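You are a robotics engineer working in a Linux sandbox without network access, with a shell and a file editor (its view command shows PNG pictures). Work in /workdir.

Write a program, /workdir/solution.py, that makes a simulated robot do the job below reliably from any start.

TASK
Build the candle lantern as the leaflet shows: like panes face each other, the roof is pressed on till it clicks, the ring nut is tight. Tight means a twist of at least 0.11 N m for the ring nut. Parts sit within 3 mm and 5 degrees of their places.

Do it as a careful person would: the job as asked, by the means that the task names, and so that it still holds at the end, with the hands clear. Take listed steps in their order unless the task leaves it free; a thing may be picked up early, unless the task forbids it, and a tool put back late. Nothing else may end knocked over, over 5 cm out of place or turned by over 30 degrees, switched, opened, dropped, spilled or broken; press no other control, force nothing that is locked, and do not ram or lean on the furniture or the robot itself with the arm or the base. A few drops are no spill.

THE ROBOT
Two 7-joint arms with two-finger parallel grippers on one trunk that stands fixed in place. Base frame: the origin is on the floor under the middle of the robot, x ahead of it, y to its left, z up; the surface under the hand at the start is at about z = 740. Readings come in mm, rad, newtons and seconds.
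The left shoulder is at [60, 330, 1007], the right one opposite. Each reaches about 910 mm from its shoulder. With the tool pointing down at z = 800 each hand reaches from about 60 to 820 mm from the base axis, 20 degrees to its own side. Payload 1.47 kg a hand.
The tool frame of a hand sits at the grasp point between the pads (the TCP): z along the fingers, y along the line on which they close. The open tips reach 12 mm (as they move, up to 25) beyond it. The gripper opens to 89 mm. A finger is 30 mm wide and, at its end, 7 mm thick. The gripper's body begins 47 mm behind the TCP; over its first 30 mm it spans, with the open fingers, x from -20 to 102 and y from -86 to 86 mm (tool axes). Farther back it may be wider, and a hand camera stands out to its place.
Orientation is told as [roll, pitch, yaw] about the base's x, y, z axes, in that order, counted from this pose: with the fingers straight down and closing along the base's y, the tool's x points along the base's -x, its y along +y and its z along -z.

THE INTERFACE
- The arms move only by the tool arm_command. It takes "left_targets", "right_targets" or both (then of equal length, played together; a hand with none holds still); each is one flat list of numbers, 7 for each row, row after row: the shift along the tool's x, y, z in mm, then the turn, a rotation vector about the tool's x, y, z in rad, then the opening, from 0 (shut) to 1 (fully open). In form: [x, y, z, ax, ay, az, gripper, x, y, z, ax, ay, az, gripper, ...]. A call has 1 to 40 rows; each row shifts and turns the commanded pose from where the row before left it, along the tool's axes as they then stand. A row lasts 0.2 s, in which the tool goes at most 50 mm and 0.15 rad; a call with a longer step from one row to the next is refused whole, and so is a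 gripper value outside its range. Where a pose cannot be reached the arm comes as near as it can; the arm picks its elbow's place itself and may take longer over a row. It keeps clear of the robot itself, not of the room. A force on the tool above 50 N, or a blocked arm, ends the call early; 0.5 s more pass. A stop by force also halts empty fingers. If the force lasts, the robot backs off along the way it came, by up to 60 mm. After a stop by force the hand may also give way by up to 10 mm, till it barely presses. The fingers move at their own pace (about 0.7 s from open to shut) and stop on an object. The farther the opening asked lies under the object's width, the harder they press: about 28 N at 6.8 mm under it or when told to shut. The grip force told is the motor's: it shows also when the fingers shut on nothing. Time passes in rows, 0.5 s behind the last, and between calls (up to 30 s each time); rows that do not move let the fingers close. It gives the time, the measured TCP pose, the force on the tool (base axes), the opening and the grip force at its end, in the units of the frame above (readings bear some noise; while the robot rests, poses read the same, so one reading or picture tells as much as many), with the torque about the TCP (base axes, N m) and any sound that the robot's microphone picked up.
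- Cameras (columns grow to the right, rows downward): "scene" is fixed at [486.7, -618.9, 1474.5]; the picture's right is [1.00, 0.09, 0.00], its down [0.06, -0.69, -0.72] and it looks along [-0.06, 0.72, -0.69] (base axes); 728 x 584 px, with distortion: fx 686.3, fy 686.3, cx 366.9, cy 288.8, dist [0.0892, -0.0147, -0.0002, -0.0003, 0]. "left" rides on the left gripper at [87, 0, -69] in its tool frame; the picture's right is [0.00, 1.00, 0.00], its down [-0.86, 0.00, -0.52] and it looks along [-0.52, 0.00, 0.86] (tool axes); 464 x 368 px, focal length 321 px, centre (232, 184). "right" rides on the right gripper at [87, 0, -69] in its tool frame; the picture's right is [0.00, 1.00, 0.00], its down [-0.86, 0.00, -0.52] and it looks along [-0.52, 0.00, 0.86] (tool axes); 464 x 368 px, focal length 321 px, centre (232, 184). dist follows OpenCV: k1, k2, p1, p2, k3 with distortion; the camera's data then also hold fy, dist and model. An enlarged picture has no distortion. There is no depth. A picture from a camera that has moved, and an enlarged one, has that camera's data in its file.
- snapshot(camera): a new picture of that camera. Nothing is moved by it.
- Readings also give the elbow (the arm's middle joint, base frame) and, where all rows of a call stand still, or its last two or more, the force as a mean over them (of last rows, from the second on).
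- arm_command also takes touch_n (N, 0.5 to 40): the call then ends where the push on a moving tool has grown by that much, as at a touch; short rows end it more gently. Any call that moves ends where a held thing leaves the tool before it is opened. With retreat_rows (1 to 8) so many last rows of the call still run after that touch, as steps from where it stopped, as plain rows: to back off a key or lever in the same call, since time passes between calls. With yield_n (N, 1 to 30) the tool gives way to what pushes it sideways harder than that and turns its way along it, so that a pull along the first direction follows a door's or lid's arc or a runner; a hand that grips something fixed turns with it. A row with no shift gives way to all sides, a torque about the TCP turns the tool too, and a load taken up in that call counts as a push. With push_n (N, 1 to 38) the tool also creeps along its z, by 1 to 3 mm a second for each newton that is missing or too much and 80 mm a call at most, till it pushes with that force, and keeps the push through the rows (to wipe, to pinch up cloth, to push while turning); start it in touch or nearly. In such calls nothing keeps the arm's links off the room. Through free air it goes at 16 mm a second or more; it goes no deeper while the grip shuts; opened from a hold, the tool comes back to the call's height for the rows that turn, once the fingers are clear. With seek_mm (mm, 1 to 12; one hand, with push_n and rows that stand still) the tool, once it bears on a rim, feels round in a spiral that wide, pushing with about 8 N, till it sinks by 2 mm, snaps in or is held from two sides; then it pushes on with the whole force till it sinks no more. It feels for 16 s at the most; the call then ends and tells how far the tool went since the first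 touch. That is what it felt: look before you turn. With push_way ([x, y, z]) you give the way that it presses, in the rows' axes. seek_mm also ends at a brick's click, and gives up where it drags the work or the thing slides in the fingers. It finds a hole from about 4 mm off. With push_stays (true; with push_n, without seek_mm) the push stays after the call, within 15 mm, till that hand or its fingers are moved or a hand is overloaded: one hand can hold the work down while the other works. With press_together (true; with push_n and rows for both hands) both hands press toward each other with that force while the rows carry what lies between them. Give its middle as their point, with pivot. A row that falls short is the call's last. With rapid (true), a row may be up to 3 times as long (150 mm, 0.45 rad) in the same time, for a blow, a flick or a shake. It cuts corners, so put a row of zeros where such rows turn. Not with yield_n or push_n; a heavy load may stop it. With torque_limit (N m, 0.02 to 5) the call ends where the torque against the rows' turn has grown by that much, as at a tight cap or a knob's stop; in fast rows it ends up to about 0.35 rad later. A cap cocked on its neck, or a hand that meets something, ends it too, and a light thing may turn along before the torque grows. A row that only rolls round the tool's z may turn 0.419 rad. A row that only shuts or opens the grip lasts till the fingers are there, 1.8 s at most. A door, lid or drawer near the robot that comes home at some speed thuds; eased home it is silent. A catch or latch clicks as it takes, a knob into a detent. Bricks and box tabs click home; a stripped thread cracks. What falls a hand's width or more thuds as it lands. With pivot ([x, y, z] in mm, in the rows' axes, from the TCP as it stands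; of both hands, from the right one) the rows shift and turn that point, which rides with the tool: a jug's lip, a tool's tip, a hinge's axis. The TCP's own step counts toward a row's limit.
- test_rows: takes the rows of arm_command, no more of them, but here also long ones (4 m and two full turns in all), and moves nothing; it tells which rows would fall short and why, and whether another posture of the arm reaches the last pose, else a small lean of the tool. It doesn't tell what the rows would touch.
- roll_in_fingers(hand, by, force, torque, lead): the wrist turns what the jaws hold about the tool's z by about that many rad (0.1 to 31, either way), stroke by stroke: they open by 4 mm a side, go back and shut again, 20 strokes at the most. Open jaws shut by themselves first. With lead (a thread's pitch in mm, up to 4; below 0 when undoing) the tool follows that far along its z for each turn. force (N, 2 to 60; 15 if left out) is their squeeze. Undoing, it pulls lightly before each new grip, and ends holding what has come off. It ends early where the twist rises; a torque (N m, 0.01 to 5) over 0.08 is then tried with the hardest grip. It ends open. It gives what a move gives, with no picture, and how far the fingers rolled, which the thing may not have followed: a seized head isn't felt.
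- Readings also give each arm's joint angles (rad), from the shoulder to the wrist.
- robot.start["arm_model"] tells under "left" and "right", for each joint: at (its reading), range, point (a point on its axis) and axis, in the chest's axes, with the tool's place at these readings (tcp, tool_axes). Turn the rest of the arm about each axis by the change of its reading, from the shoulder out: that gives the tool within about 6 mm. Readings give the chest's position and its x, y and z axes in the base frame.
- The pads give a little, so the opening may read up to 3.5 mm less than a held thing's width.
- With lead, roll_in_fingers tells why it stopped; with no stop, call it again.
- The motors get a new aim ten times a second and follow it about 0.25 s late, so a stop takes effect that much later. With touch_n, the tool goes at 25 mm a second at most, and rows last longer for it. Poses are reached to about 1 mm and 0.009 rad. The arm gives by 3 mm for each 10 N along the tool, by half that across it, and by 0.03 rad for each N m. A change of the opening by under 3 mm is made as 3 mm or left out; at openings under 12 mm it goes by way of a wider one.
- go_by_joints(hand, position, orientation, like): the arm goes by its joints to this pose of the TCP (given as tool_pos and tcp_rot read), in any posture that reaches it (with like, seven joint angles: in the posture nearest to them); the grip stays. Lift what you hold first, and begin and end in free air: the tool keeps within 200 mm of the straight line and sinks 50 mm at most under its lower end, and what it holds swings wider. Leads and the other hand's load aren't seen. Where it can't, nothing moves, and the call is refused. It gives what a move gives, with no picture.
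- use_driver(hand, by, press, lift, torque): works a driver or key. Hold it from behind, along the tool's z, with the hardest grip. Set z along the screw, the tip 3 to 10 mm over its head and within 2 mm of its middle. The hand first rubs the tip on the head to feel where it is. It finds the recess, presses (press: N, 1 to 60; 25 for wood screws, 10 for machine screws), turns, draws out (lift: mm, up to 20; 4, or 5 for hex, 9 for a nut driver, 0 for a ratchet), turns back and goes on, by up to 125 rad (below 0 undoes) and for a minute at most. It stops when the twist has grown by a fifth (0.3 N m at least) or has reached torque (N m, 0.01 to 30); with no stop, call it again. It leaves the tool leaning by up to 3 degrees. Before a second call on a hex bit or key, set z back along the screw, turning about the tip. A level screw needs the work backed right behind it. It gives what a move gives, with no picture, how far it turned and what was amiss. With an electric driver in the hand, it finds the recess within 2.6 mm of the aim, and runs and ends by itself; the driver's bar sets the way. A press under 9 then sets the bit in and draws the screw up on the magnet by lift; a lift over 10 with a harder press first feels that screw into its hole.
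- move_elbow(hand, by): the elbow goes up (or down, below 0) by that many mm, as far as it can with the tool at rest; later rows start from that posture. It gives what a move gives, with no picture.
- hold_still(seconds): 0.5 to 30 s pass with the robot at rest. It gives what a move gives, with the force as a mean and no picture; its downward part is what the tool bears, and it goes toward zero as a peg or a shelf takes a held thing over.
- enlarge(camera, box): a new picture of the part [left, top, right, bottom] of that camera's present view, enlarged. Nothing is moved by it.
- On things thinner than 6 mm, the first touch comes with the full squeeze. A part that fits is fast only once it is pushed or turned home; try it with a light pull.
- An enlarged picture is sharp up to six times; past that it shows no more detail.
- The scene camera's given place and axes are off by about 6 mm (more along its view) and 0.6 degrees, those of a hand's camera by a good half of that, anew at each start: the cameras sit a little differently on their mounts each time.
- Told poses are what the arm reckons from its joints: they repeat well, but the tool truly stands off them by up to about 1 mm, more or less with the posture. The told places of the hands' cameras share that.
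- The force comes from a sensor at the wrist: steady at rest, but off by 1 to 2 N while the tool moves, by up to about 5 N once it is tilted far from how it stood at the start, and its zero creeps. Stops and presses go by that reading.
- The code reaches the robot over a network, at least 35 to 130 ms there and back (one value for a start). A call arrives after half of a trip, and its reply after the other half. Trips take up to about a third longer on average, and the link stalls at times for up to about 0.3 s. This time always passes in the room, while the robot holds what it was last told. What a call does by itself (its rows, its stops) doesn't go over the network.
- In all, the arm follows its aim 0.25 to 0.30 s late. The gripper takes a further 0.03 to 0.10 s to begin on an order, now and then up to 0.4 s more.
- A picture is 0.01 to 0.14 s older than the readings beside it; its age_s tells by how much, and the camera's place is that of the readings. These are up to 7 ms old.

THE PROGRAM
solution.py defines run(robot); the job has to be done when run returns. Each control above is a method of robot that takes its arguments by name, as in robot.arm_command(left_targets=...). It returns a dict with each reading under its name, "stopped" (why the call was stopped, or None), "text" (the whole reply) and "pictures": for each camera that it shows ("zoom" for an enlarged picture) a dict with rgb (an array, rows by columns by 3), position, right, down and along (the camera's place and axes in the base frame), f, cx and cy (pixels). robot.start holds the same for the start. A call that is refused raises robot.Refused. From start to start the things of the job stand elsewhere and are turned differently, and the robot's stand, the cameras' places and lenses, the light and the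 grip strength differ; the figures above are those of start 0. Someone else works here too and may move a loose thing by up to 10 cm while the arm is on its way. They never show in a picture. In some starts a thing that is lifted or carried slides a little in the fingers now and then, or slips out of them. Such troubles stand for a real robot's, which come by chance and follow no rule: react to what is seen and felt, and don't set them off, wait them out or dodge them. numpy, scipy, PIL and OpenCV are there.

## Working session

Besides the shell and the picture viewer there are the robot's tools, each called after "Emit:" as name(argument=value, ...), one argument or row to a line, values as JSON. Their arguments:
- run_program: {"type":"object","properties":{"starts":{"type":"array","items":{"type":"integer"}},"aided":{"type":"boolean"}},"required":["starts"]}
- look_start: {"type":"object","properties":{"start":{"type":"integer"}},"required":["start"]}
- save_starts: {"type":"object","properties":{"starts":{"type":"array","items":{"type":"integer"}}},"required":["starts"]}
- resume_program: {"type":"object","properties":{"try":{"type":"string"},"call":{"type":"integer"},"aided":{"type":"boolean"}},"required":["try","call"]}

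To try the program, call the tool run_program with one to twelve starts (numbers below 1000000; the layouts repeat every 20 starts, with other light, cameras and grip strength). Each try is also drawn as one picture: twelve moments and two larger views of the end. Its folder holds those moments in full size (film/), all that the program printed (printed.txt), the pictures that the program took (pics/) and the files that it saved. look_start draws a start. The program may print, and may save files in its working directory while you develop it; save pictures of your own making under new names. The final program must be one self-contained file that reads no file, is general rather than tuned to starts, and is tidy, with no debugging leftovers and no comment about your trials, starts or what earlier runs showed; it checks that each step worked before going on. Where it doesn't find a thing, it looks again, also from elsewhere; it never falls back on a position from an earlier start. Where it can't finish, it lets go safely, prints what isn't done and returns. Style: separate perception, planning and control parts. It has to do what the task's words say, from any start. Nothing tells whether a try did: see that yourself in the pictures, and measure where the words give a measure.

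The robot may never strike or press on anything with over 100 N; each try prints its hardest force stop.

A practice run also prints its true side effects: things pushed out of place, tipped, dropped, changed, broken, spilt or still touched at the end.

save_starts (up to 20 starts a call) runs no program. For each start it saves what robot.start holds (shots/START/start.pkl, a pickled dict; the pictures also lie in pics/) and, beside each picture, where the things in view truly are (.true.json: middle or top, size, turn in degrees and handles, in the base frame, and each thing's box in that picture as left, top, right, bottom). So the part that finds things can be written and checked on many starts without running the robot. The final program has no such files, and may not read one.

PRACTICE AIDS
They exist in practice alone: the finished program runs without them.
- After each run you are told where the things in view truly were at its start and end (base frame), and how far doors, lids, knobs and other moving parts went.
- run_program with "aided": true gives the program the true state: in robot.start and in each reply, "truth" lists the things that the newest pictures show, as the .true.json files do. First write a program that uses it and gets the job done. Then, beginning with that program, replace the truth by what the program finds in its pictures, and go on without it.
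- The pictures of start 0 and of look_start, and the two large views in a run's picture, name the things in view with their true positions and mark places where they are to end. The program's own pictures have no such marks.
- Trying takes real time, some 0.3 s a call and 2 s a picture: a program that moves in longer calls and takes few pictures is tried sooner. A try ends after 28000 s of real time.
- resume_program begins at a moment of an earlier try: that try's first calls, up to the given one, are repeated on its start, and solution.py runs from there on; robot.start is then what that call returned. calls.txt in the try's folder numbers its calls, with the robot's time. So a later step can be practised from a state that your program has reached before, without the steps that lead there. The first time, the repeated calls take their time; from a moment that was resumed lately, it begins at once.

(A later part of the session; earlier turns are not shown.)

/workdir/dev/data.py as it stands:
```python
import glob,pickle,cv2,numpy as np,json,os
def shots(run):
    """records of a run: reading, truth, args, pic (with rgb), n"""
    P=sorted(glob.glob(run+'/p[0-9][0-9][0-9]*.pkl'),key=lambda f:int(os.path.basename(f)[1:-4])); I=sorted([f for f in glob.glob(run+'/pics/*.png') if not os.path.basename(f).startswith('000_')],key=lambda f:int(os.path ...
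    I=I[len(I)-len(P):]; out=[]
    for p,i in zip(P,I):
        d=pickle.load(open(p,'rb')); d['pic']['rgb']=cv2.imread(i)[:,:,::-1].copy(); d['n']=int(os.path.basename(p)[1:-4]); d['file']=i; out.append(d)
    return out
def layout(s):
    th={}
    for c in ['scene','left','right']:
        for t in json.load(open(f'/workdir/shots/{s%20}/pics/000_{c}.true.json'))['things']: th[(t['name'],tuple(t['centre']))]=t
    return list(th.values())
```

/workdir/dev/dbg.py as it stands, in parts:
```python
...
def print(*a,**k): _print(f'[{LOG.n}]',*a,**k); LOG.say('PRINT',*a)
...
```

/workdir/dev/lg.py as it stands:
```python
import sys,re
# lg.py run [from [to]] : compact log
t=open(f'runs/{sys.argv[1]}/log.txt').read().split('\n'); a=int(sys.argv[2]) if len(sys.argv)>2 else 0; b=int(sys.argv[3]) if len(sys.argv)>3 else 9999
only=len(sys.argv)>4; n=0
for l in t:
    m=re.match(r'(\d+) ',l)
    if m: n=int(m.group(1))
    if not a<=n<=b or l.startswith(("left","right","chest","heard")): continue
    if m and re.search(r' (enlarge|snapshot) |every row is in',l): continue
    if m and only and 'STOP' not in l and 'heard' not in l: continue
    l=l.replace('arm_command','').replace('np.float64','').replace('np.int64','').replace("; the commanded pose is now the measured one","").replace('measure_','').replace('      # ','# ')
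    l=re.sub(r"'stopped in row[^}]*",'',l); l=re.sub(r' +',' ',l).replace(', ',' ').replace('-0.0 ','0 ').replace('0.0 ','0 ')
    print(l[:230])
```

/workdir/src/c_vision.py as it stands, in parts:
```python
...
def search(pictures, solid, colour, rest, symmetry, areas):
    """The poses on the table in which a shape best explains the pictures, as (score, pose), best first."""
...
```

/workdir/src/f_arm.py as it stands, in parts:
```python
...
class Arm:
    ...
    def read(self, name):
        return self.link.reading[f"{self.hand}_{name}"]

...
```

Emit:
run_program(
  starts=[24,37,39,34,38,22,23,25,27,28,29,30],
  aided=true,
)

```text
start 24: the program ran to its end; ended at 674 s after 397 calls; force stops 0; side effects: none; picture: runs/029_start24/film.png
truly, at the start (base frame, mm): lantern frame middle [455.0, 30.0, 794.0], turned 66.0 degrees; votive cup middle [531.0, -114.0, 754.0], turned -38.0 degrees; votive candle middle [295.0, 150.0, 767.0], turned 75.0 degrees; orange glass pane middle [474.0, 288.0, 792.0], turned 0.0 degrees; green glass pane middle [474.0, 184.0, 792.0], turned 0.0 degrees; orange glass pane middle [474.0, 236.0, 792.0], turned 0.0 degrees; green glass pane middle [474.0, 132.0, 792.0], turned 0.0 degrees; copper cowl middle [433.0, -282.0, 746.0], turned -3.0 degrees; lantern roof middle [349.0, -155.0, 778.0], turned 70.0 degrees; ring nut middle [331.0, 20.0, 748.0], turned -32.0 degrees; leaflet middle [741.0, 53.0, 873.0], turned -90.0 degrees
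truly, at the end (base frame, mm): lantern frame middle [455.0, 31.0, 794.0], turned 62.0 degrees; orange glass pane middle [414.0, 53.0, 798.0], turned 62.0 degrees; copper cowl middle [456.0, 32.0, 902.0], turned 24.0 degrees; lantern roof middle [455.0, 31.0, 878.0], turned 62.0 degrees; ring nut middle [455.0, 31.0, 930.0], turned 145.0 degrees
[205] Looking again, as the fingers closed to 15.7 mm, not on the nut.
[236] Looking again, as the fingers closed to 15.0 mm, not on the nut.
[391] The ring nut is tightened to 0.22 N m.
[397] The lantern is built.

start 37: the program ran to its end; ended at 595 s after 328 calls; force stops 0; side effects: none; picture: runs/029_start37/film.png
truly, at the start (base frame, mm): lantern frame middle [502.0, 75.0, 794.0], turned 125.0 degrees; votive cup middle [368.0, 302.0, 754.0], turned -169.0 degrees; votive candle middle [620.0, 238.0, 767.0], turned 1.0 degrees; orange glass pane middle [474.0, 338.0, 792.0], turned 0.0 degrees; green glass pane middle [474.0, 234.0, 792.0], turned 0.0 degrees; orange glass pane middle [474.0, 286.0, 792.0], turned 0.0 degrees; green glass pane middle [474.0, 182.0, 792.0], turned 0.0 degrees; copper cowl middle [313.0, -76.0, 746.0], turned 38.0 degrees; lantern roof middle [560.0, -156.0, 778.0], turned 119.0 degrees; ring nut middle [384.0, 88.0, 748.0], turned -28.0 degrees
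truly, at the end (base frame, mm): lantern frame middle [503.0, 76.0, 794.0], turned 122.0 degrees; green glass pane middle [464.0, 51.0, 798.0], turned 122.0 degrees; orange glass pane middle [478.0, 114.0, 798.0], turned -148.0 degrees; copper cowl middle [503.0, 76.0, 902.0], turned 10.0 degrees; lantern roof middle [503.0, 76.0, 878.0], turned 122.0 degrees; ring nut middle [503.0, 76.0, 930.0], turned 158.0 degrees
[322] The ring nut is tightened to 0.24 N m.
[328] The lantern is built.

start 39: the program ran to its end; ended at 666 s after 387 calls; force stops 0; side effects: none; picture: runs/029_start39/film.png
truly, at the start (base frame, mm): lantern frame middle [437.0, -159.0, 794.0], turned 177.0 degrees; votive cup middle [415.0, 339.0, 754.0], turned -48.0 degrees; votive candle middle [237.0, 16.0, 767.0], turned -1.0 degrees; orange glass pane middle [424.0, 238.0, 792.0], turned 0.0 degrees; green glass pane middle [424.0, 134.0, 792.0], turned 0.0 degrees; orange glass pane middle [424.0, 186.0, 792.0], turned 0.0 degrees; green glass pane middle [424.0, 82.0, 792.0], turned 0.0 degrees; copper cowl middle [415.0, -8.0, 746.0], turned -158.0 degrees; lantern roof middle [300.0, -317.0, 778.0], turned 89.0 degrees; ring nut middle [330.0, -166.0, 748.0], turned -109.0 degrees; leaflet middle [703.0, 46.0, 873.0], turned -85.0 degrees
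truly, at the end (base frame, mm): lantern frame middle [436.0, -159.0, 794.0], turned 176.0 degrees; orange glass pane middle [440.0, -113.0, 798.0], turned -4.0 degrees; green glass pane middle [391.0, -155.0, 798.0], turned -94.0 degrees; copper cowl middle [436.0, -158.0, 902.0], turned 163.0 degrees; lantern roof middle [436.0, -159.0, 878.0], turned 176.0 degrees; ring nut middle [436.0, -159.0, 930.0], turned 142.0 degrees
[121] Looking again, as the part slipped out of the fingers.
[167] Looking again, as the part slipped out of the fingers.
[381] The ring nut is tightened to 0.22 N m.
[387] The lantern is built.

start 34: the program ran to its end; ended at 696 s after 388 calls; force stops 0; side effects: none; picture: runs/029_start34/film.png
truly, at the start (base frame, mm): lantern frame middle [461.0, 28.0, 794.0], turned 4.0 degrees; votive cup middle [364.0, 188.0, 754.0], turned 60.0 degrees; votive candle middle [600.0, 131.0, 767.0], turned -82.0 degrees; orange glass pane middle [474.0, 338.0, 792.0], turned 0.0 degrees; green glass pane middle [474.0, 234.0, 792.0], turned 0.0 degrees; orange glass pane middle [474.0, 286.0, 792.0], turned 0.0 degrees; green glass pane middle [474.0, 182.0, 792.0], turned 0.0 degrees; copper cowl middle [343.0, -5.0, 746.0], turned -122.0 degrees; lantern roof middle [400.0, -184.0, 778.0], turned 131.0 degrees; ring nut middle [542.0, -88.0, 748.0], turned 81.0 degrees; leaflet middle [776.0, -41.0, 873.0], turned -93.0 degrees
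truly, at the end (base frame, mm): lantern frame middle [462.0, 33.0, 794.0], turned -7.0 degrees; orange glass pane middle [466.0, 78.0, 798.0], turned 173.0 degrees; green glass pane middle [415.0, 38.0, 798.0], turned 83.0 degrees; copper cowl middle [461.0, 33.0, 902.0], turned -130.0 degrees; lantern roof middle [462.0, 33.0, 878.0], turned 173.0 degrees; ring nut middle [462.0, 33.0, 930.0], turned -32.0 degrees
[138] Looking again, as the part slipped out of the fingers.
[265] Looking again, as the part slipped out of the fingers.
[382] The ring nut is tightened to 0.22 N m.
[388] The lantern is built.

start 38: the program ran to its end; ended at 198 s after 141 calls; force stops 0; side effects: none; picture: runs/029_start38/film.png
truly, at the start (base frame, mm): lantern frame middle [387.0, -58.0, 794.0], turned -179.0 degrees; votive cup middle [298.0, 114.0, 754.0], turned 80.0 degrees; votive candle middle [321.0, 334.0, 767.0], turned 130.0 degrees; orange glass pane middle [424.0, 288.0, 792.0], turned 0.0 degrees; green glass pane middle [424.0, 184.0, 792.0], turned 0.0 degrees; orange glass pane middle [424.0, 236.0, 792.0], turned 0.0 degrees; green glass pane middle [424.0, 132.0, 792.0], turned 0.0 degrees; copper cowl middle [300.0, -170.0, 746.0], turned 57.0 degrees; lantern roof middle [495.0, -295.0, 778.0], turned 66.0 degrees; ring nut middle [471.0, 59.0, 748.0], turned -126.0 degrees; leaflet middle [693.0, -68.0, 873.0], turned -87.0 degrees
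truly, at the end (base frame, mm): lantern frame middle [387.0, -58.0, 794.0], turned -179.0 degrees; votive cup middle [388.0, -58.0, 760.0], turned 65.0 degrees; votive candle middle [321.0, 334.0, 767.0], turned 130.0 degrees; orange glass pane middle [424.0, 288.0, 792.0], turned 0.0 degrees; green glass pane middle [424.0, 184.0, 792.0], turned 0.0 degrees; orange glass pane middle [424.0, 236.0, 792.0], turned 0.0 degrees; green glass pane middle [424.0, 132.0, 792.0], turned 0.0 degrees; copper cowl middle [300.0, -170.0, 746.0], turned 57.0 degrees; lantern roof middle [495.0, -295.0, 778.0], turned 66.0 degrees; ring nut middle [471.0, 59.0, 748.0], turned -126.0 degrees
[40] Looking again, as the part slipped out of the fingers.
[72] Looking again, as no hand can bring the cup to the frame.
[104] Looking again, as no hand can bring the cup to the frame.
[136] Stopped, as no hand can bring the cup to the frame.
[141] Not done: cup, candle, orange pane, orange pane, green pane, green pane, roof, cowl, nut.

start 22: the program ran to its end; ended at 552 s after 299 calls; force stops 0; side effects: none; picture: runs/029_start22/film.png
truly, at the start (base frame, mm): lantern frame middle [617.0, 29.0, 794.0], turned -112.0 degrees; votive cup middle [522.0, 407.0, 754.0], turned 24.0 degrees; votive candle middle [332.0, 17.0, 767.0], turned -139.0 degrees; orange glass pane middle [524.0, 338.0, 792.0], turned 0.0 degrees; green glass pane middle [524.0, 234.0, 792.0], turned 0.0 degrees; orange glass pane middle [524.0, 286.0, 792.0], turned 0.0 degrees; green glass pane middle [524.0, 182.0, 792.0], turned 0.0 degrees; copper cowl middle [495.0, 66.0, 746.0], turned 170.0 degrees; lantern roof middle [483.0, -179.0, 778.0], turned -61.0 degrees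; ring nut middle [417.0, 91.0, 748.0], turned 53.0 degrees
truly, at the end (base frame, mm): lantern frame middle [618.0, 30.0, 794.0], turned -117.0 degrees; votive cup middle [618.0, 31.0, 760.0], turned -168.0 degrees; votive candle middle [618.0, 30.0, 776.0], turned -91.0 degrees; green glass pane middle [639.0, 71.0, 798.0], turned 153.0 degrees; green glass pane middle [597.0, -11.0, 798.0], turned -27.0 degrees; copper cowl middle [618.0, 30.0, 902.0], turned -112.0 degrees; lantern roof middle [618.0, 30.0, 878.0], turned -27.0 degrees; ring nut middle [618.0, 30.0, 930.0], turned -99.0 degrees
[293] The ring nut is tightened to 0.23 N m.
[299] The lantern is built.

start 23: the program ran to its end; ended at 621 s after 333 calls; force stops 0; side effects: none; picture: runs/029_start23/film.png
truly, at the start (base frame, mm): lantern frame middle [574.0, -32.0, 794.0], turned 168.0 degrees; votive cup middle [610.0, 171.0, 754.0], turned 102.0 degrees; votive candle middle [395.0, -165.0, 767.0], turned -73.0 degrees; orange glass pane middle [524.0, 238.0, 792.0], turned 0.0 degrees; green glass pane middle [524.0, 134.0, 792.0], turned 0.0 degrees; orange glass pane middle [524.0, 186.0, 792.0], turned 0.0 degrees; green glass pane middle [524.0, 82.0, 792.0], turned 0.0 degrees; copper cowl middle [487.0, -214.0, 746.0], turned 100.0 degrees; lantern roof middle [404.0, -10.0, 778.0], turned 112.0 degrees; ring nut middle [498.0, -322.0, 748.0], turned -113.0 degrees
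truly, at the end (base frame, mm): lantern frame middle [575.0, -33.0, 794.0], turned 166.0 degrees; votive cup middle [575.0, -33.0, 760.0], turned 178.0 degrees; votive candle middle [576.0, -32.0, 776.0], turned -43.0 degrees; orange glass pane middle [530.0, -22.0, 798.0], turned 76.0 degrees; green glass pane middle [586.0, 12.0, 798.0], turned -14.0 degrees; orange glass pane middle [620.0, -44.0, 798.0], turned 76.0 degrees; green glass pane middle [564.0, -77.0, 798.0], turned -14.0 degrees; copper cowl middle [575.0, -33.0, 902.0], turned 55.0 degrees; lantern roof middle [575.0, -33.0, 878.0], turned 166.0 degrees; ring nut middle [575.0, -33.0, 930.0], turned -104.0 degrees
[327] The ring nut is tightened to 0.25 N m.
[333] The lantern is built.

start 25: the program ran to its end; ended at 547 s after 293 calls; force stops 0; side effects: none; picture: runs/029_start25/film.png
truly, at the start (base frame, mm): lantern frame middle [362.0, 71.0, 794.0], turned -99.0 degrees; votive cup middle [564.0, 456.0, 754.0], turned -9.0 degrees; votive candle middle [576.0, 268.0, 767.0], turned 41.0 degrees; orange glass pane middle [474.0, 338.0, 792.0], turned 0.0 degrees; green glass pane middle [474.0, 234.0, 792.0], turned 0.0 degrees; orange glass pane middle [474.0, 286.0, 792.0], turned 0.0 degrees; green glass pane middle [474.0, 182.0, 792.0], turned 0.0 degrees; copper cowl middle [453.0, -72.0, 746.0], turned 117.0 degrees; lantern roof middle [323.0, -94.0, 778.0], turned -13.0 degrees; ring nut middle [588.0, 90.0, 748.0], turned -139.0 degrees; leaflet middle [773.0, 12.0, 873.0], turned -78.0 degrees
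truly, at the end (base frame, mm): lantern frame middle [361.0, 70.0, 794.0], turned -102.0 degrees; votive cup middle [362.0, 70.0, 760.0], turned -112.0 degrees; votive candle middle [362.0, 70.0, 776.0], turned -151.0 degrees; green glass pane middle [407.0, 60.0, 798.0], turned 78.0 degrees; copper cowl middle [362.0, 70.0, 902.0], turned 120.0 degrees; lantern roof middle [361.0, 70.0, 878.0], turned -12.0 degrees; ring nut middle [361.0, 70.0, 930.0], turned -110.0 degrees
[287] The ring nut is tightened to 0.23 N m.
[293] The lantern is built.

start 27: the program ran to its end; ended at 599 s after 325 calls; force stops 0; side effects: none; picture: runs/029_start27/film.png
truly, at the start (base frame, mm): lantern frame middle [531.0, 140.0, 794.0], turned 72.0 degrees; votive cup middle [395.0, 56.0, 754.0], turned -175.0 degrees; votive candle middle [306.0, 332.0, 767.0], turned -41.0 degrees; orange glass pane middle [474.0, 388.0, 792.0], turned 0.0 degrees; green glass pane middle [474.0, 284.0, 792.0], turned 0.0 degrees; orange glass pane middle [474.0, 336.0, 792.0], turned 0.0 degrees; green glass pane middle [474.0, 232.0, 792.0], turned 0.0 degrees; copper cowl middle [396.0, 157.0, 746.0], turned 71.0 degrees; lantern roof middle [512.0, -51.0, 778.0], turned 2.0 degrees; ring nut middle [302.0, -39.0, 748.0], turned 95.0 degrees; leaflet middle [757.0, 65.0, 873.0], turned -96.0 degrees
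truly, at the end (base frame, mm): lantern frame middle [531.0, 140.0, 794.0], turned 70.0 degrees; orange glass pane middle [488.0, 155.0, 798.0], turned -110.0 degrees; copper cowl middle [532.0, 140.0, 902.0], turned 142.0 degrees; lantern roof middle [531.0, 140.0, 878.0], turned 70.0 degrees; ring nut middle [531.0, 140.0, 930.0], turned -90.0 degrees
[180] Looking again, as the fingers met something on their way to the cowl.
[319] The ring nut is tightened to 0.27 N m.
[325] The lantern is built.

start 28: the program ran to its end; ended at 639 s after 355 calls; force stops 0; side effects: none; picture: runs/029_start28/film.png
truly, at the start (base frame, mm): lantern frame middle [542.0, 101.0, 794.0], turned -91.0 degrees; votive cup middle [407.0, 362.0, 754.0], turned 127.0 degrees; votive candle middle [415.0, 237.0, 767.0], turned -164.0 degrees; orange glass pane middle [524.0, 388.0, 792.0], turned 0.0 degrees; green glass pane middle [524.0, 284.0, 792.0], turned 0.0 degrees; orange glass pane middle [524.0, 336.0, 792.0], turned 0.0 degrees; green glass pane middle [524.0, 232.0, 792.0], turned 0.0 degrees; copper cowl middle [377.0, 105.0, 746.0], turned -73.0 degrees; lantern roof middle [607.0, -67.0, 778.0], turned 60.0 degrees; ring nut middle [413.0, -41.0, 748.0], turned -61.0 degrees
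truly, at the end (base frame, mm): lantern frame middle [542.0, 100.0, 794.0], turned -93.0 degrees; votive candle middle [543.0, 100.0, 776.0], turned 164.0 degrees; orange glass pane middle [497.0, 102.0, 798.0], turned -93.0 degrees; green glass pane middle [541.0, 55.0, 798.0], turned 177.0 degrees; orange glass pane middle [589.0, 97.0, 798.0], turned -93.0 degrees; green glass pane middle [545.0, 146.0, 798.0], turned -3.0 degrees; copper cowl middle [543.0, 99.0, 902.0], turned -15.0 degrees; lantern roof middle [542.0, 100.0, 878.0], turned 87.0 degrees; ring nut middle [542.0, 100.0, 930.0], turned -93.0 degrees
[98] Looking again, as the part slipped out of the fingers.
[184] Looking again, as the part slipped out of the fingers.
[349] The ring nut is tightened to 0.24 N m.
[355] The lantern is built.

start 29: the program ran to its end; ended at 676 s after 387 calls; force stops 0; side effects: none; picture: runs/029_start29/film.png
truly, at the start (base frame, mm): lantern frame middle [471.0, 151.0, 794.0], turned 1.0 degrees; votive cup middle [477.0, 431.0, 754.0], turned 22.0 degrees; votive candle middle [428.0, 302.0, 767.0], turned 120.0 degrees; orange glass pane middle [524.0, 388.0, 792.0], turned 0.0 degrees; green glass pane middle [524.0, 284.0, 792.0], turned 0.0 degrees; orange glass pane middle [524.0, 336.0, 792.0], turned 0.0 degrees; green glass pane middle [524.0, 232.0, 792.0], turned 0.0 degrees; copper cowl middle [354.0, -12.0, 746.0], turned 155.0 degrees; lantern roof middle [516.0, -39.0, 778.0], turned -9.0 degrees; ring nut middle [493.0, -219.0, 748.0], turned -179.0 degrees; leaflet middle [813.0, 32.0, 873.0], turned -106.0 degrees
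truly, at the end (base frame, mm): lantern frame middle [472.0, 151.0, 794.0], turned -1.0 degrees; votive cup middle [473.0, 151.0, 760.0], turned -173.0 degrees; votive candle middle [473.0, 150.0, 776.0], turned -167.0 degrees; orange glass pane middle [427.0, 152.0, 798.0], turned -91.0 degrees; green glass pane middle [471.0, 105.0, 798.0], turned 179.0 degrees; orange glass pane middle [519.0, 150.0, 798.0], turned -91.0 degrees; green glass pane middle [473.0, 196.0, 798.0], turned -1.0 degrees; copper cowl middle [473.0, 151.0, 902.0], turned -132.0 degrees; lantern roof middle [472.0, 151.0, 878.0], turned -91.0 degrees; ring nut middle [472.0, 151.0, 930.0], turned -92.0 degrees
[160] Looking again, as the part slipped out of the fingers.
[189] Looking again, as the part slipped out of the fingers.
[214] Looking again, as the roof is not seen where it was.
[381] The ring nut is tightened to 0.22 N m.
[387] The lantern is built.

start 30: the program ran to its end; ended at 552 s after 300 calls; force stops 0; side effects: none; picture: runs/029_start30/film.png
truly, at the start (base frame, mm): lantern frame middle [335.0, -62.0, 794.0], turned -166.0 degrees; votive cup middle [321.0, -280.0, 754.0], turned -64.0 degrees; votive candle middle [440.0, -49.0, 767.0], turned -164.0 degrees; orange glass pane middle [424.0, 238.0, 792.0], turned 0.0 degrees; green glass pane middle [424.0, 134.0, 792.0], turned 0.0 degrees; orange glass pane middle [424.0, 186.0, 792.0], turned 0.0 degrees; green glass pane middle [424.0, 82.0, 792.0], turned 0.0 degrees; copper cowl middle [350.0, -181.0, 746.0], turned -81.0 degrees; lantern roof middle [570.0, -222.0, 778.0], turned -87.0 degrees; ring nut middle [470.0, -283.0, 748.0], turned 120.0 degrees; leaflet middle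 [757.0, -23.0, 873.0], turned -91.0 degrees
truly, at the end (base frame, mm): lantern frame middle [335.0, -64.0, 794.0], turned -175.0 degrees; votive candle middle [336.0, -64.0, 776.0], turned 6.0 degrees; orange glass pane middle [331.0, -19.0, 798.0], turned 5.0 degrees; green glass pane middle [381.0, -61.0, 798.0], turned -85.0 degrees; orange glass pane middle [339.0, -110.0, 798.0], turned 5.0 degrees; green glass pane middle [289.0, -67.0, 798.0], turned -85.0 degrees; copper cowl middle [335.0, -64.0, 902.0], turned 88.0 degrees; lantern roof middle [335.0, -64.0, 878.0], turned 5.0 degrees; ring nut middle [335.0, -64.0, 930.0], turned -131.0 degrees
[294] The ring nut is tightened to 0.23 N m.
[300] The lantern is built.
```

```bash
cd /workdir; cat > dev/slips.py <<'EOF'
import sys,re,glob
for d in sorted(glob.glob(f'runs/{sys.argv[1]}*')):
    L=open(d+'/log.txt').read().split('\n'); part=None; tg=None; prev=None
    for i,l in enumerate(L):
        if '=====' in l: part=l.split('=====')[1].split('cpu')[0].strip()
        m=re.match(r'(\d+) ([\d.]+) (\w+).*?x(\d+) (\[[^]]*\])',l)
        if m and 'left the tool' in l:
            sv=next((x for x in L[i:] if 'SURVEY' in x),''); print(d[9:],m[1],part,m[3],re.search(r'row \d+|$',l)[0],'of',m[4],m[5],'from',prev,'thud' if 'thud' in l else '','->',re.findall(rf"\('{part}'[^)]*\)",sv))
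        if m: prev=m[5]
EOF
python3 dev/slips.py 029; python3 dev/lg.py 029_start24 202 206; python3 dev/lg.py 029_start24 232 237;  python3 dev/lg.py 029_start27 177 181; grep SURVEY runs/029_start27/log.txt | tail -1 | cut -c1-200; python3 dev/lg.py 029_start29 212 215
```

```text
start28 98 orange pane arm_command row 5 of 6 [524.5, 336.2, 923.5] from [524.8, 335.9, 824.4]  -> ["('orange pane', 527, 337, 792)"]
start28 184 roof arm_command row 5 of 6 [605.9, -66.3, 912.7] from [606.2, -66.5, 798.7]  -> ["('roof', 602, -62, 768)"]
start29 160 roof arm_command row 5 of 6 [516.9, -38.4, 918.1] from [517.0, -38.1, 798.8]  -> ["('roof', 519, -39, 768)"]
start29 189 roof arm_command row 5 of 6 [518.7, -38.0, 913.4] from [518.5, -37.5, 799.1]  -> ["('roof', 520, -39, 768)"]
start34 138 green pane arm_command row 5 of 6 [474.2, 181.8, 932.1] from [474.0, 181.7, 823.8]  -> ["('green pane', 474, 182, 792)"]
start34 265 nut arm_command row 5 of 7 [378.9, -123.1, 889.8] from [378.8, -122.8, 765.2]  -> ["('nut', 343, -109, 748)"]
start38 40 cup arm_command row 4 of 7 [389.2, -58.0, 849.7] from [388.3, -57.6, 905.9] thud -> ["('cup', 859, 575, 754)"]
start39 121 green pane arm_command row 5 of 6 [425.6, 81.5, 924.5] from [425.9, 82.2, 824.1]  -> ["('green pane', 426, 83, 792)", "('green pane', 426, 135, 792)"]
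start39 167 green pane arm_command row 5 of 6 [425.5, 134.2, 930.2] from [424.9, 134.6, 824.4]  -> ["('green pane', 425, 134, 792)"]
# fit thing brass q0.89 n308 d[ 1.24 -0.56 -1.15] r[-0. -0. -2.39] at[343.88 36.52 752.45] yaw-32.4
203 281.1 Lx2 [332.5 20.8 819.4] [0.003 -0.339 -0.566] F[0.1 0 -0.7] T[-0.02 -0.02 -0.01] w59.1/0.1 q[1.1 -0.3 -0.6 -2.4]
204 283.6 {'touch_n': 5.0} Lx10 [332.5 20.4 769.8] [0.002 -0.341 -0.566] F[0.4 0 -0.7] T[-0.01 0.03 -0.02] w59.1/0 q[1.2 -0.4 -0.8 -2.1]
205 285.9 Lx2 [334.6 19.4 777.7] [-0.008 -0.351 -0.562] F[1.8 3.1 15.4] T[-0.04 0.08 -0.01] w15.7/15.4 q[1.1 -0.4 -0.8 -2.1]
# PRINT Looking again as the fingers closed to 15.7 mm not on the nut.
206 286.9 Lx2 [334.3 19.7 777.7] [-0.007 -0.353 -0.56] F[0.7 3.5 16.4] T[-0.01 0.03 -0.01] w15.7/16.1 q[1.2 -0.4 -0.8 -2.1]
232 320.3 Lx3 [304.7 21.3 846.2] [0.004 -0.339 -0.524] F[0 -0.1 -0.6] T[-0.01 -0.01 0.0] w58.8/0.1 q[1.1 -0.3 -0.6 -2.3]
# fit thing brass q0.75 n306 d[ 0.15 0.38 -0.49] r[-0. -0. 0.73] at[342.4 23.18 753.11] yaw-32.7
234 321.6 Lx2 [330.6 8.3 819.6] [0.004 -0.338 -0.515] F[0 0.1 -0.8] T[-0.03 -0.03 -0.01] w58.8/0.1 q[1.1 -0.3 -0.6 -2.3]
235 324.4 {'touch_n': 5.0} Lx11 [330.5 7.7 769.5] [0.004 -0.34 -0.515] F[-0.3 -0.3 -0.6] T[0.03 -0.07 0.0] w58.8/0.1 q[1.1 -0.4 -0.9 -2.0]
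236 326.1 Lx2 [331.8 6.2 776.5] [-0.001 -0.351 -0.511] F[-0.4 2.4 13.1] T[-0.03 0.01 -0.03] w15.0/17.2 q[1.1 -0.4 -0.9 -2.0]
# PRINT Looking again as the fingers closed to 15.0 mm not on the nut.
237 327.1 Lx2 [331.8 6.1 776.5] [-0.001 -0.351 -0.511] F[-0.4 2.2 12.9] T[-0.01 0.02 -0.03] w15.0/17.8 q[1.1 -0.4 -0.9 -2.0]
177 251.0 Lx5 [395.5 158.6 843.7] [0.002 -0.002 0.264] F[0.1 -0.1 0.2] T[0.01 0.02 0.02] w72.1/0 q[0.8 -0.3 -0.1 -2.4]
# fit thing copper q0.99 n195 d[ 0.43 -0. -0.97] r[ 0. 0. -0.] at[395.43 157.23 739.03] yaw-0.0
179 252.2 Lx2 [395.2 157.5 812.8] [0.002 -0.002 0.264] F[0 -0.1 0.1] T[0.02 -0.01 0.0] w72.1/0 q[0.8 -0.3 0 -2.4]
180 255.0 {'touch_n': 5.0} Lx10 [396.1 156.8 767.1] [0.005 -0.002 0.264] F[0 -0.4 1.7] T[0.03 0.06 0.01] w72.4/0.2 q[0.8 -0.3 0.1 -2.5] STOP stopped in row 10 (left hand): touch
# PRINT Looking again as the fingers met something on their way to the cowl.
181 256.0 Lx2 [396.1 156.9 767.2] [0.004 -0.002 0.264] F[0.1 -0.7 1.5] T[0.04 0.03 0.01] w72.1/0.2 q[0.8 -0.3 0.1 -2.5]
      # SURVEY [531. 140. 792.] True True [('cowl', 377, 218, 746), ('nut', 302, -38, 748)]
212 298.3 go_by_joints Lx0 [519.8 -40.2 884.2] [0.005 0.004 -0.115] F[0.1 -0.3 0.0] T[0.01 0.01 0.0] w88.8/0 q[0.6 0.1 -0.1 -2.5]
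213 299.3 Lx2 [519.6 -39.3 879.6] [0.002 0 -0.117] F[-0.2 0.2 -0.1] T[-0.02 -0.03 0.0] w64.0/0 q[0.6 0.1 -0.1 -2.5]
# PRINT Looking again as the roof is not seen where it was.
215 300.5 Lx2 [519.6 -39.3 879.5] [0.002 0.002 -0.117] F[-0.2 0.1 -0.2] T[0 -0.03 0.0] w64.0/0 q[0.6 0.1 -0.1 -2.5]
```

```bash
cd /workdir && grep -A1 -E "^2(13|14) " runs/029_start29/log.txt | cut -c1-150; grep SURVEY runs/029_start29/log.txt | tail -2 | cut -c1-160; python3 - <<'EOF'
exec(open('dev/data.py').read())
S=shots('runs/029_start38'); T=shots('runs/029_start30')
ims=[s['pic']['rgb'] for s in S if 41<s['n']<66][:4]+[s['pic']['rgb'] for s in T if 50<s['n']<62][:2]
ims=[(255*(cv2.resize(i,(464,368))/255.)**.7).astype(np.uint8) for i in ims]
cv2.imwrite('view/a.jpg',np.vstack([np.hstack(ims[:3]),np.hstack(ims[3:6])])[:,:,::-1])
EOF
```

```text
213 299.3 arm_command  Lx2 [519.6, -39.3, 879.6] [0.002, 0.0, -0.117] F[-0.2, 0.2, -0.1] T[-0.02, -0.03, 0.0] w64.0/0.0 q[0.6, 0.1, -0.1, -2.5]
214  enlarge {'camera': 'left', 'box': [105, 29, 368, 238]}
      # PRINT Looking again, as the roof is not seen where it was.
      # SURVEY [471. 151. 794.] True True [('roof', 520, -39, 768), ('cowl', 354, -12, 746), ('nut', 493, -221, 748)]
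      # SURVEY [471. 151. 794.] True True [('roof', 449, 14, 768), ('cowl', 354, -13, 746), ('nut', 493, -221, 748)]
```

View /workdir/view/a.jpg

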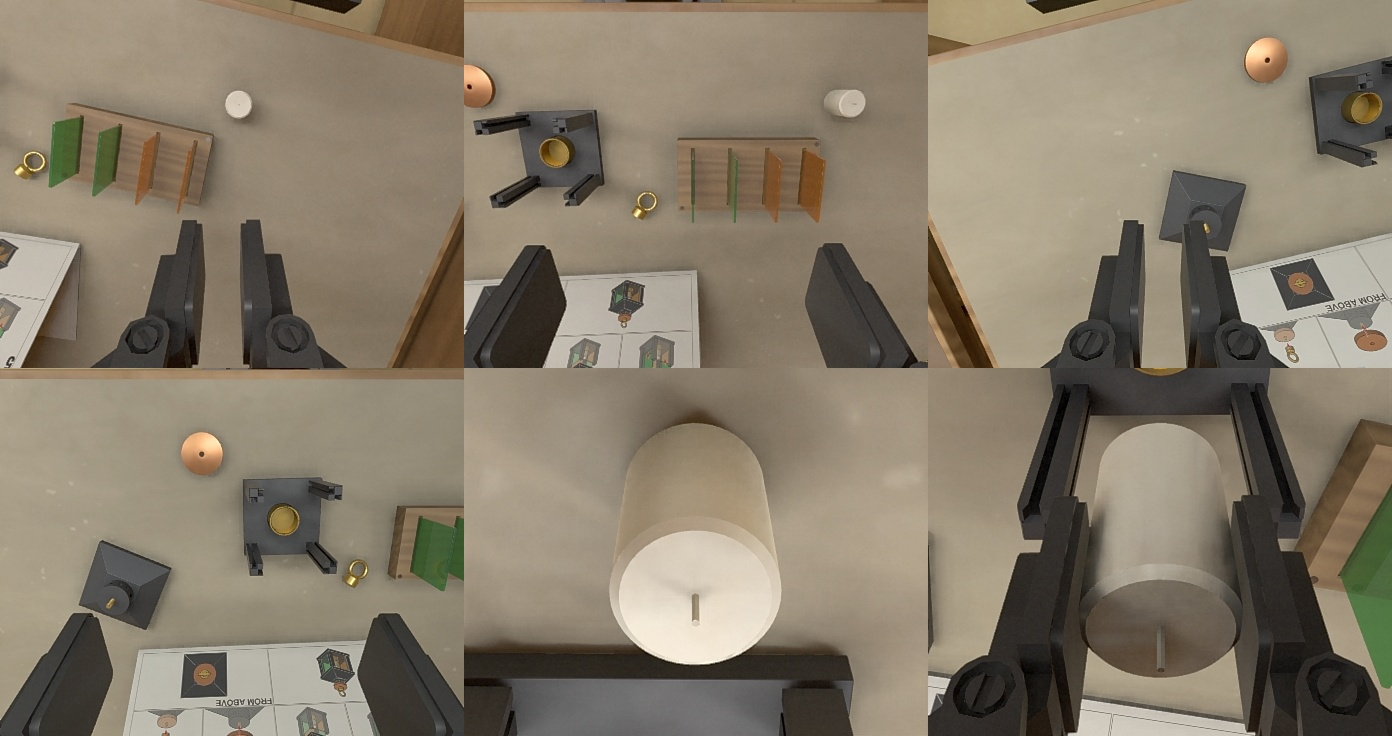

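```bash
cd /workdir && wc -l src/*.py && cat src/a_head.py src/b_solid.py
```

```text
   80 src/a_head.py
  120 src/b_solid.py
  386 src/c_vision.py
  230 src/d_bench.py
  241 src/e_plan.py
  261 src/f_arm.py
  339 src/g_job.py
 1657 total
"""Builds the candle lantern of the leaflet: cup, candle, panes, roof, cowl and ring nut.

Units are mm, rad and N. A pose is a 4 x 4 matrix in the base frame unless it says otherwise.
"""
import itertools
from collections import namedtuple
from functools import cache, cached_property

import cv2
import numpy as np
from scipy.spatial import ConvexHull
from scipy.spatial.transform import Rotation

# ======================================================================================
# Geometry
# ======================================================================================

X, Y, Z = np.eye(3)
HANDS = ("left", "right")
TOOL_DOWN = np.diag([-1.0, 1.0, -1.0])


def turn(vector):
    return Rotation.from_rotvec(np.asarray(vector, float)).as_matrix()


def turn_vector(matrix):
    return Rotation.from_matrix(matrix[:3, :3]).as_rotvec()


def pose(position=(0, 0, 0), axes=np.eye(3)):
    result = np.eye(4)
    result[:3, :3], result[:3, 3] = axes, position
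    return result


def upright(x, y, z, yaw=0.0):
    return pose((x, y, z), turn(yaw * Z))


def inverse(at):
    return pose(-at[:3, :3].T @ at[:3, 3], at[:3, :3].T)


def carry(at, points):
    return np.asarray(points, float) @ at[:3, :3].T + at[:3, 3]


def shifted(at, by):
    return pose(at[:3, 3] + by, at[:3, :3])


def yaw_of(at):
    return np.arctan2(at[1, 0], at[0, 0])


def tilt_of(at):
    return np.arccos(np.clip(at[2, 2], -1, 1))


def wrap(angle, period=2 * np.pi):
    return (angle + period / 2) % period - period / 2


def apart(a, b):
    """Distance and angle between two poses."""
    return np.linalg.norm(a[:3, 3] - b[:3, 3]), np.linalg.norm(turn_vector(a[:3, :3].T @ b[:3, :3]))


def tool_pose(position, heading, lean=(0, 0, 0)):
    """A hand leant from straight down and turned about the vertical; at heading 0 its camera is on the robot's side."""
    return pose(position, turn(heading * Z) @ turn(lean) @ TOOL_DOWN)


def heading_and_lean(tool):
    _, _, z, w = Rotation.from_matrix(tool[:3, :3] @ TOOL_DOWN).as_quat()
    heading = wrap(2 * np.arctan2(z, w))
    return heading, turn_vector(turn(-heading * Z) @ tool[:3, :3] @ TOOL_DOWN)


# ======================================================================================
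# Shapes: every part is a union of convex pieces, with its foot at z = 0
# ======================================================================================

class Solid:
    def __init__(self, pieces):
        self.pieces = [np.asarray(piece, float) for piece in pieces]
        self.points = np.vstack(self.pieces)
        ends = np.cumsum([len(piece) for piece in self.pieces])
        self.spans = list(zip(np.r_[0, ends[:-1]], ends))
        self.middle = (self.points.min(0) + self.points.max(0)) / 2

    @cached_property
    def faces(self):
        return np.unique(ConvexHull(self.points).equations.round(4), axis=0)

    def distance(self, points):
        """Lower bound of each point's distance from the solid's hull; negative inside."""
        return (points @ self.faces[:, :3].T + self.faces[:, 3]).max(1)


def loft(*levels):
    """Corners of a stack of rectangles, each given as (x0, x1, y0, y1, z)."""
    return np.array([(x, y, z) for x0, x1, y0, y1, z in levels for x in (x0, x1) for y in (y0, y1)], float)


def block(x0, x1, y0, y1, z0, z1):
    return loft((x0, x1, y0, y1, z0), (x0, x1, y0, y1, z1))


def lathe(*levels, sides=40):
    """Corners of a round body, given as (radius, z) levels."""
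    angles = np.arange(sides) * 2 * np.pi / sides
    return np.array([(r * np.cos(a), r * np.sin(a), z) for r, z in levels for a in angles])


def hoop(radius, thickness, height, segments=20):
    """Convex segments of a ring that stands in the x-z plane."""
    section = lathe((thickness / 2, 0), sides=10) + radius * X
    cuts = [section @ turn(a * Y).T + height * Z for a in np.linspace(0, 2 * np.pi, segments + 1)]
    return [np.vstack(pair) for pair in zip(cuts, cuts[1:])]


def square(half, z):
    return -half, half, -half, half, z


def frame_pieces():
    lip = loft((36.2, 41.2, 47.9, 52.2, 12), (36.2, 41.2, 47.9, 52.2, 104.6), (36.2, 41.2, 49.4, 51, 108))
    post = [loft((41, 52.2, 41, 52.2, 12), (41, 52.2, 41, 52.2, 104.6), (42.8, 51, 42.8, 51, 108)),
            loft((36.2, 44.2, 36.2, 44.2, 12), (36.2, 44.2, 36.2, 44.2, 104.6), (36.2, 42.7, 36.2, 42.7, 108)),
            lip, lip[:, [1, 0, 2]]]
    return [loft(square(55, 0), square(55, 11.8))] + [
        piece @ turn(k * np.pi / 2 * Z).T for k in range(4) for piece in post]


FRAME = Solid(frame_pieces())
CUP = Solid([lathe((19.2, 0), (20.05, 1), (20.05, 28))])
CANDLE = Solid([lathe((16, 0), (17.03, 1.5), (17.03, 52.4), (15, 54))])
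PANE = Solid([loft(*((-x, x, -1.5, 1.5, z) for x, z in ((38.5, 0), (40.5, 4), (40.5, 91), (38.5, 93))))])
ROOF = Solid([loft(square(55.6, 0), square(55.6, 10.3), square(25, 34.3)), lathe((22, 34.3), (22, 56))])
STUD = Solid([lathe((3, 56), (3, 76), sides=8)])
COWL = Solid([lathe((28.05, 0), (28.05, 9), (5, 12))])
NUT = Solid([lathe((11.02, 0), (11.02, 10.8), (6.7, 13.6))] + hoop(13.05, 6.2, 27.5))
RACK = Solid([block(-52.5, 52.5, -100, 100, 0, 24)])
RACK_SLOTS = (-78, -26, 26, 78)
RACK_FLOOR = 6.0

Kind = namedtuple("Kind", "name solid colour symmetry rest")
ON_FOOT = np.eye(4)
NUT_ON_SIDE = pose((0, 21.2, 13.6), turn(np.radians(105) * X))
KINDS = {kind.name: kind for kind in (
    Kind("frame", FRAME, "dark", np.pi / 2, ON_FOOT),
    Kind("roof", ROOF, "dark", np.pi / 2, ON_FOOT),
    Kind("cup", CUP, "brass", 0, ON_FOOT),
    Kind("candle", CANDLE, "pale", 0, ON_FOOT),
    Kind("cowl", COWL, "copper", 0, ON_FOOT),
    Kind("nut", NUT, "brass", 2 * np.pi, NUT_ON_SIDE),
    Kind("rack", RACK, "rack", np.pi, ON_FOOT),
    Kind("orange pane", PANE, "orange", np.pi, ON_FOOT),
    Kind("green pane", PANE, "green", np.pi, ON_FOOT))}

ORDER = ["cup", "candle", "orange pane", "orange pane", "green pane", "green pane", "roof", "cowl", "nut"]

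TABLE = 740.0
FULL_OPENING = 88.9


def finger_advance(width):
    """How much farther the finger tips reach at this opening than when fully open."""
    return np.sqrt(55.0 ** 2 - (width / 2 - 9) ** 2) - 42.04


def finger_reach(width):
    return 12.0 + finger_advance(width)


def both_fingers(pieces, width):
    pieces = [piece + (0, width / 2, finger_advance(width)) for piece in pieces]
    return pieces + [piece * (1, -1, 1) for piece in pieces]


def finger_plate(half_width, y0, y1, tip, corner):
    outline = [(side * (half_width - corner + corner * np.cos(a)), tip - corner + corner * np.sin(a))
               for side in (1, -1) for a in np.linspace(0, np.pi / 2, 5)]
    return np.array([(x, y, z) for x, z in outline + [(half_width, -25), (-half_width, -25)] for y in (y0, y1)])


def finger_tips(width):
    """The pads and their plates in the tool frame, exact enough to calibrate a camera on."""
    return Solid(both_fingers([finger_plate(14.76, 0.08, 2.5, 10.72, 2.87),
                               finger_plate(16.02, 2.08, 7.03, 11.97, 3.94)], width))


def finger_roots(width):
    """Bounds of the fingers' backs and links in the tool frame."""
    return Solid(both_fingers([block(-17, 17, 5, 14, -27, -4), block(-20, 20, -2, 23, -42, -24),
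                               block(-20, 20, 8, 40, -56, -36)], width))
```

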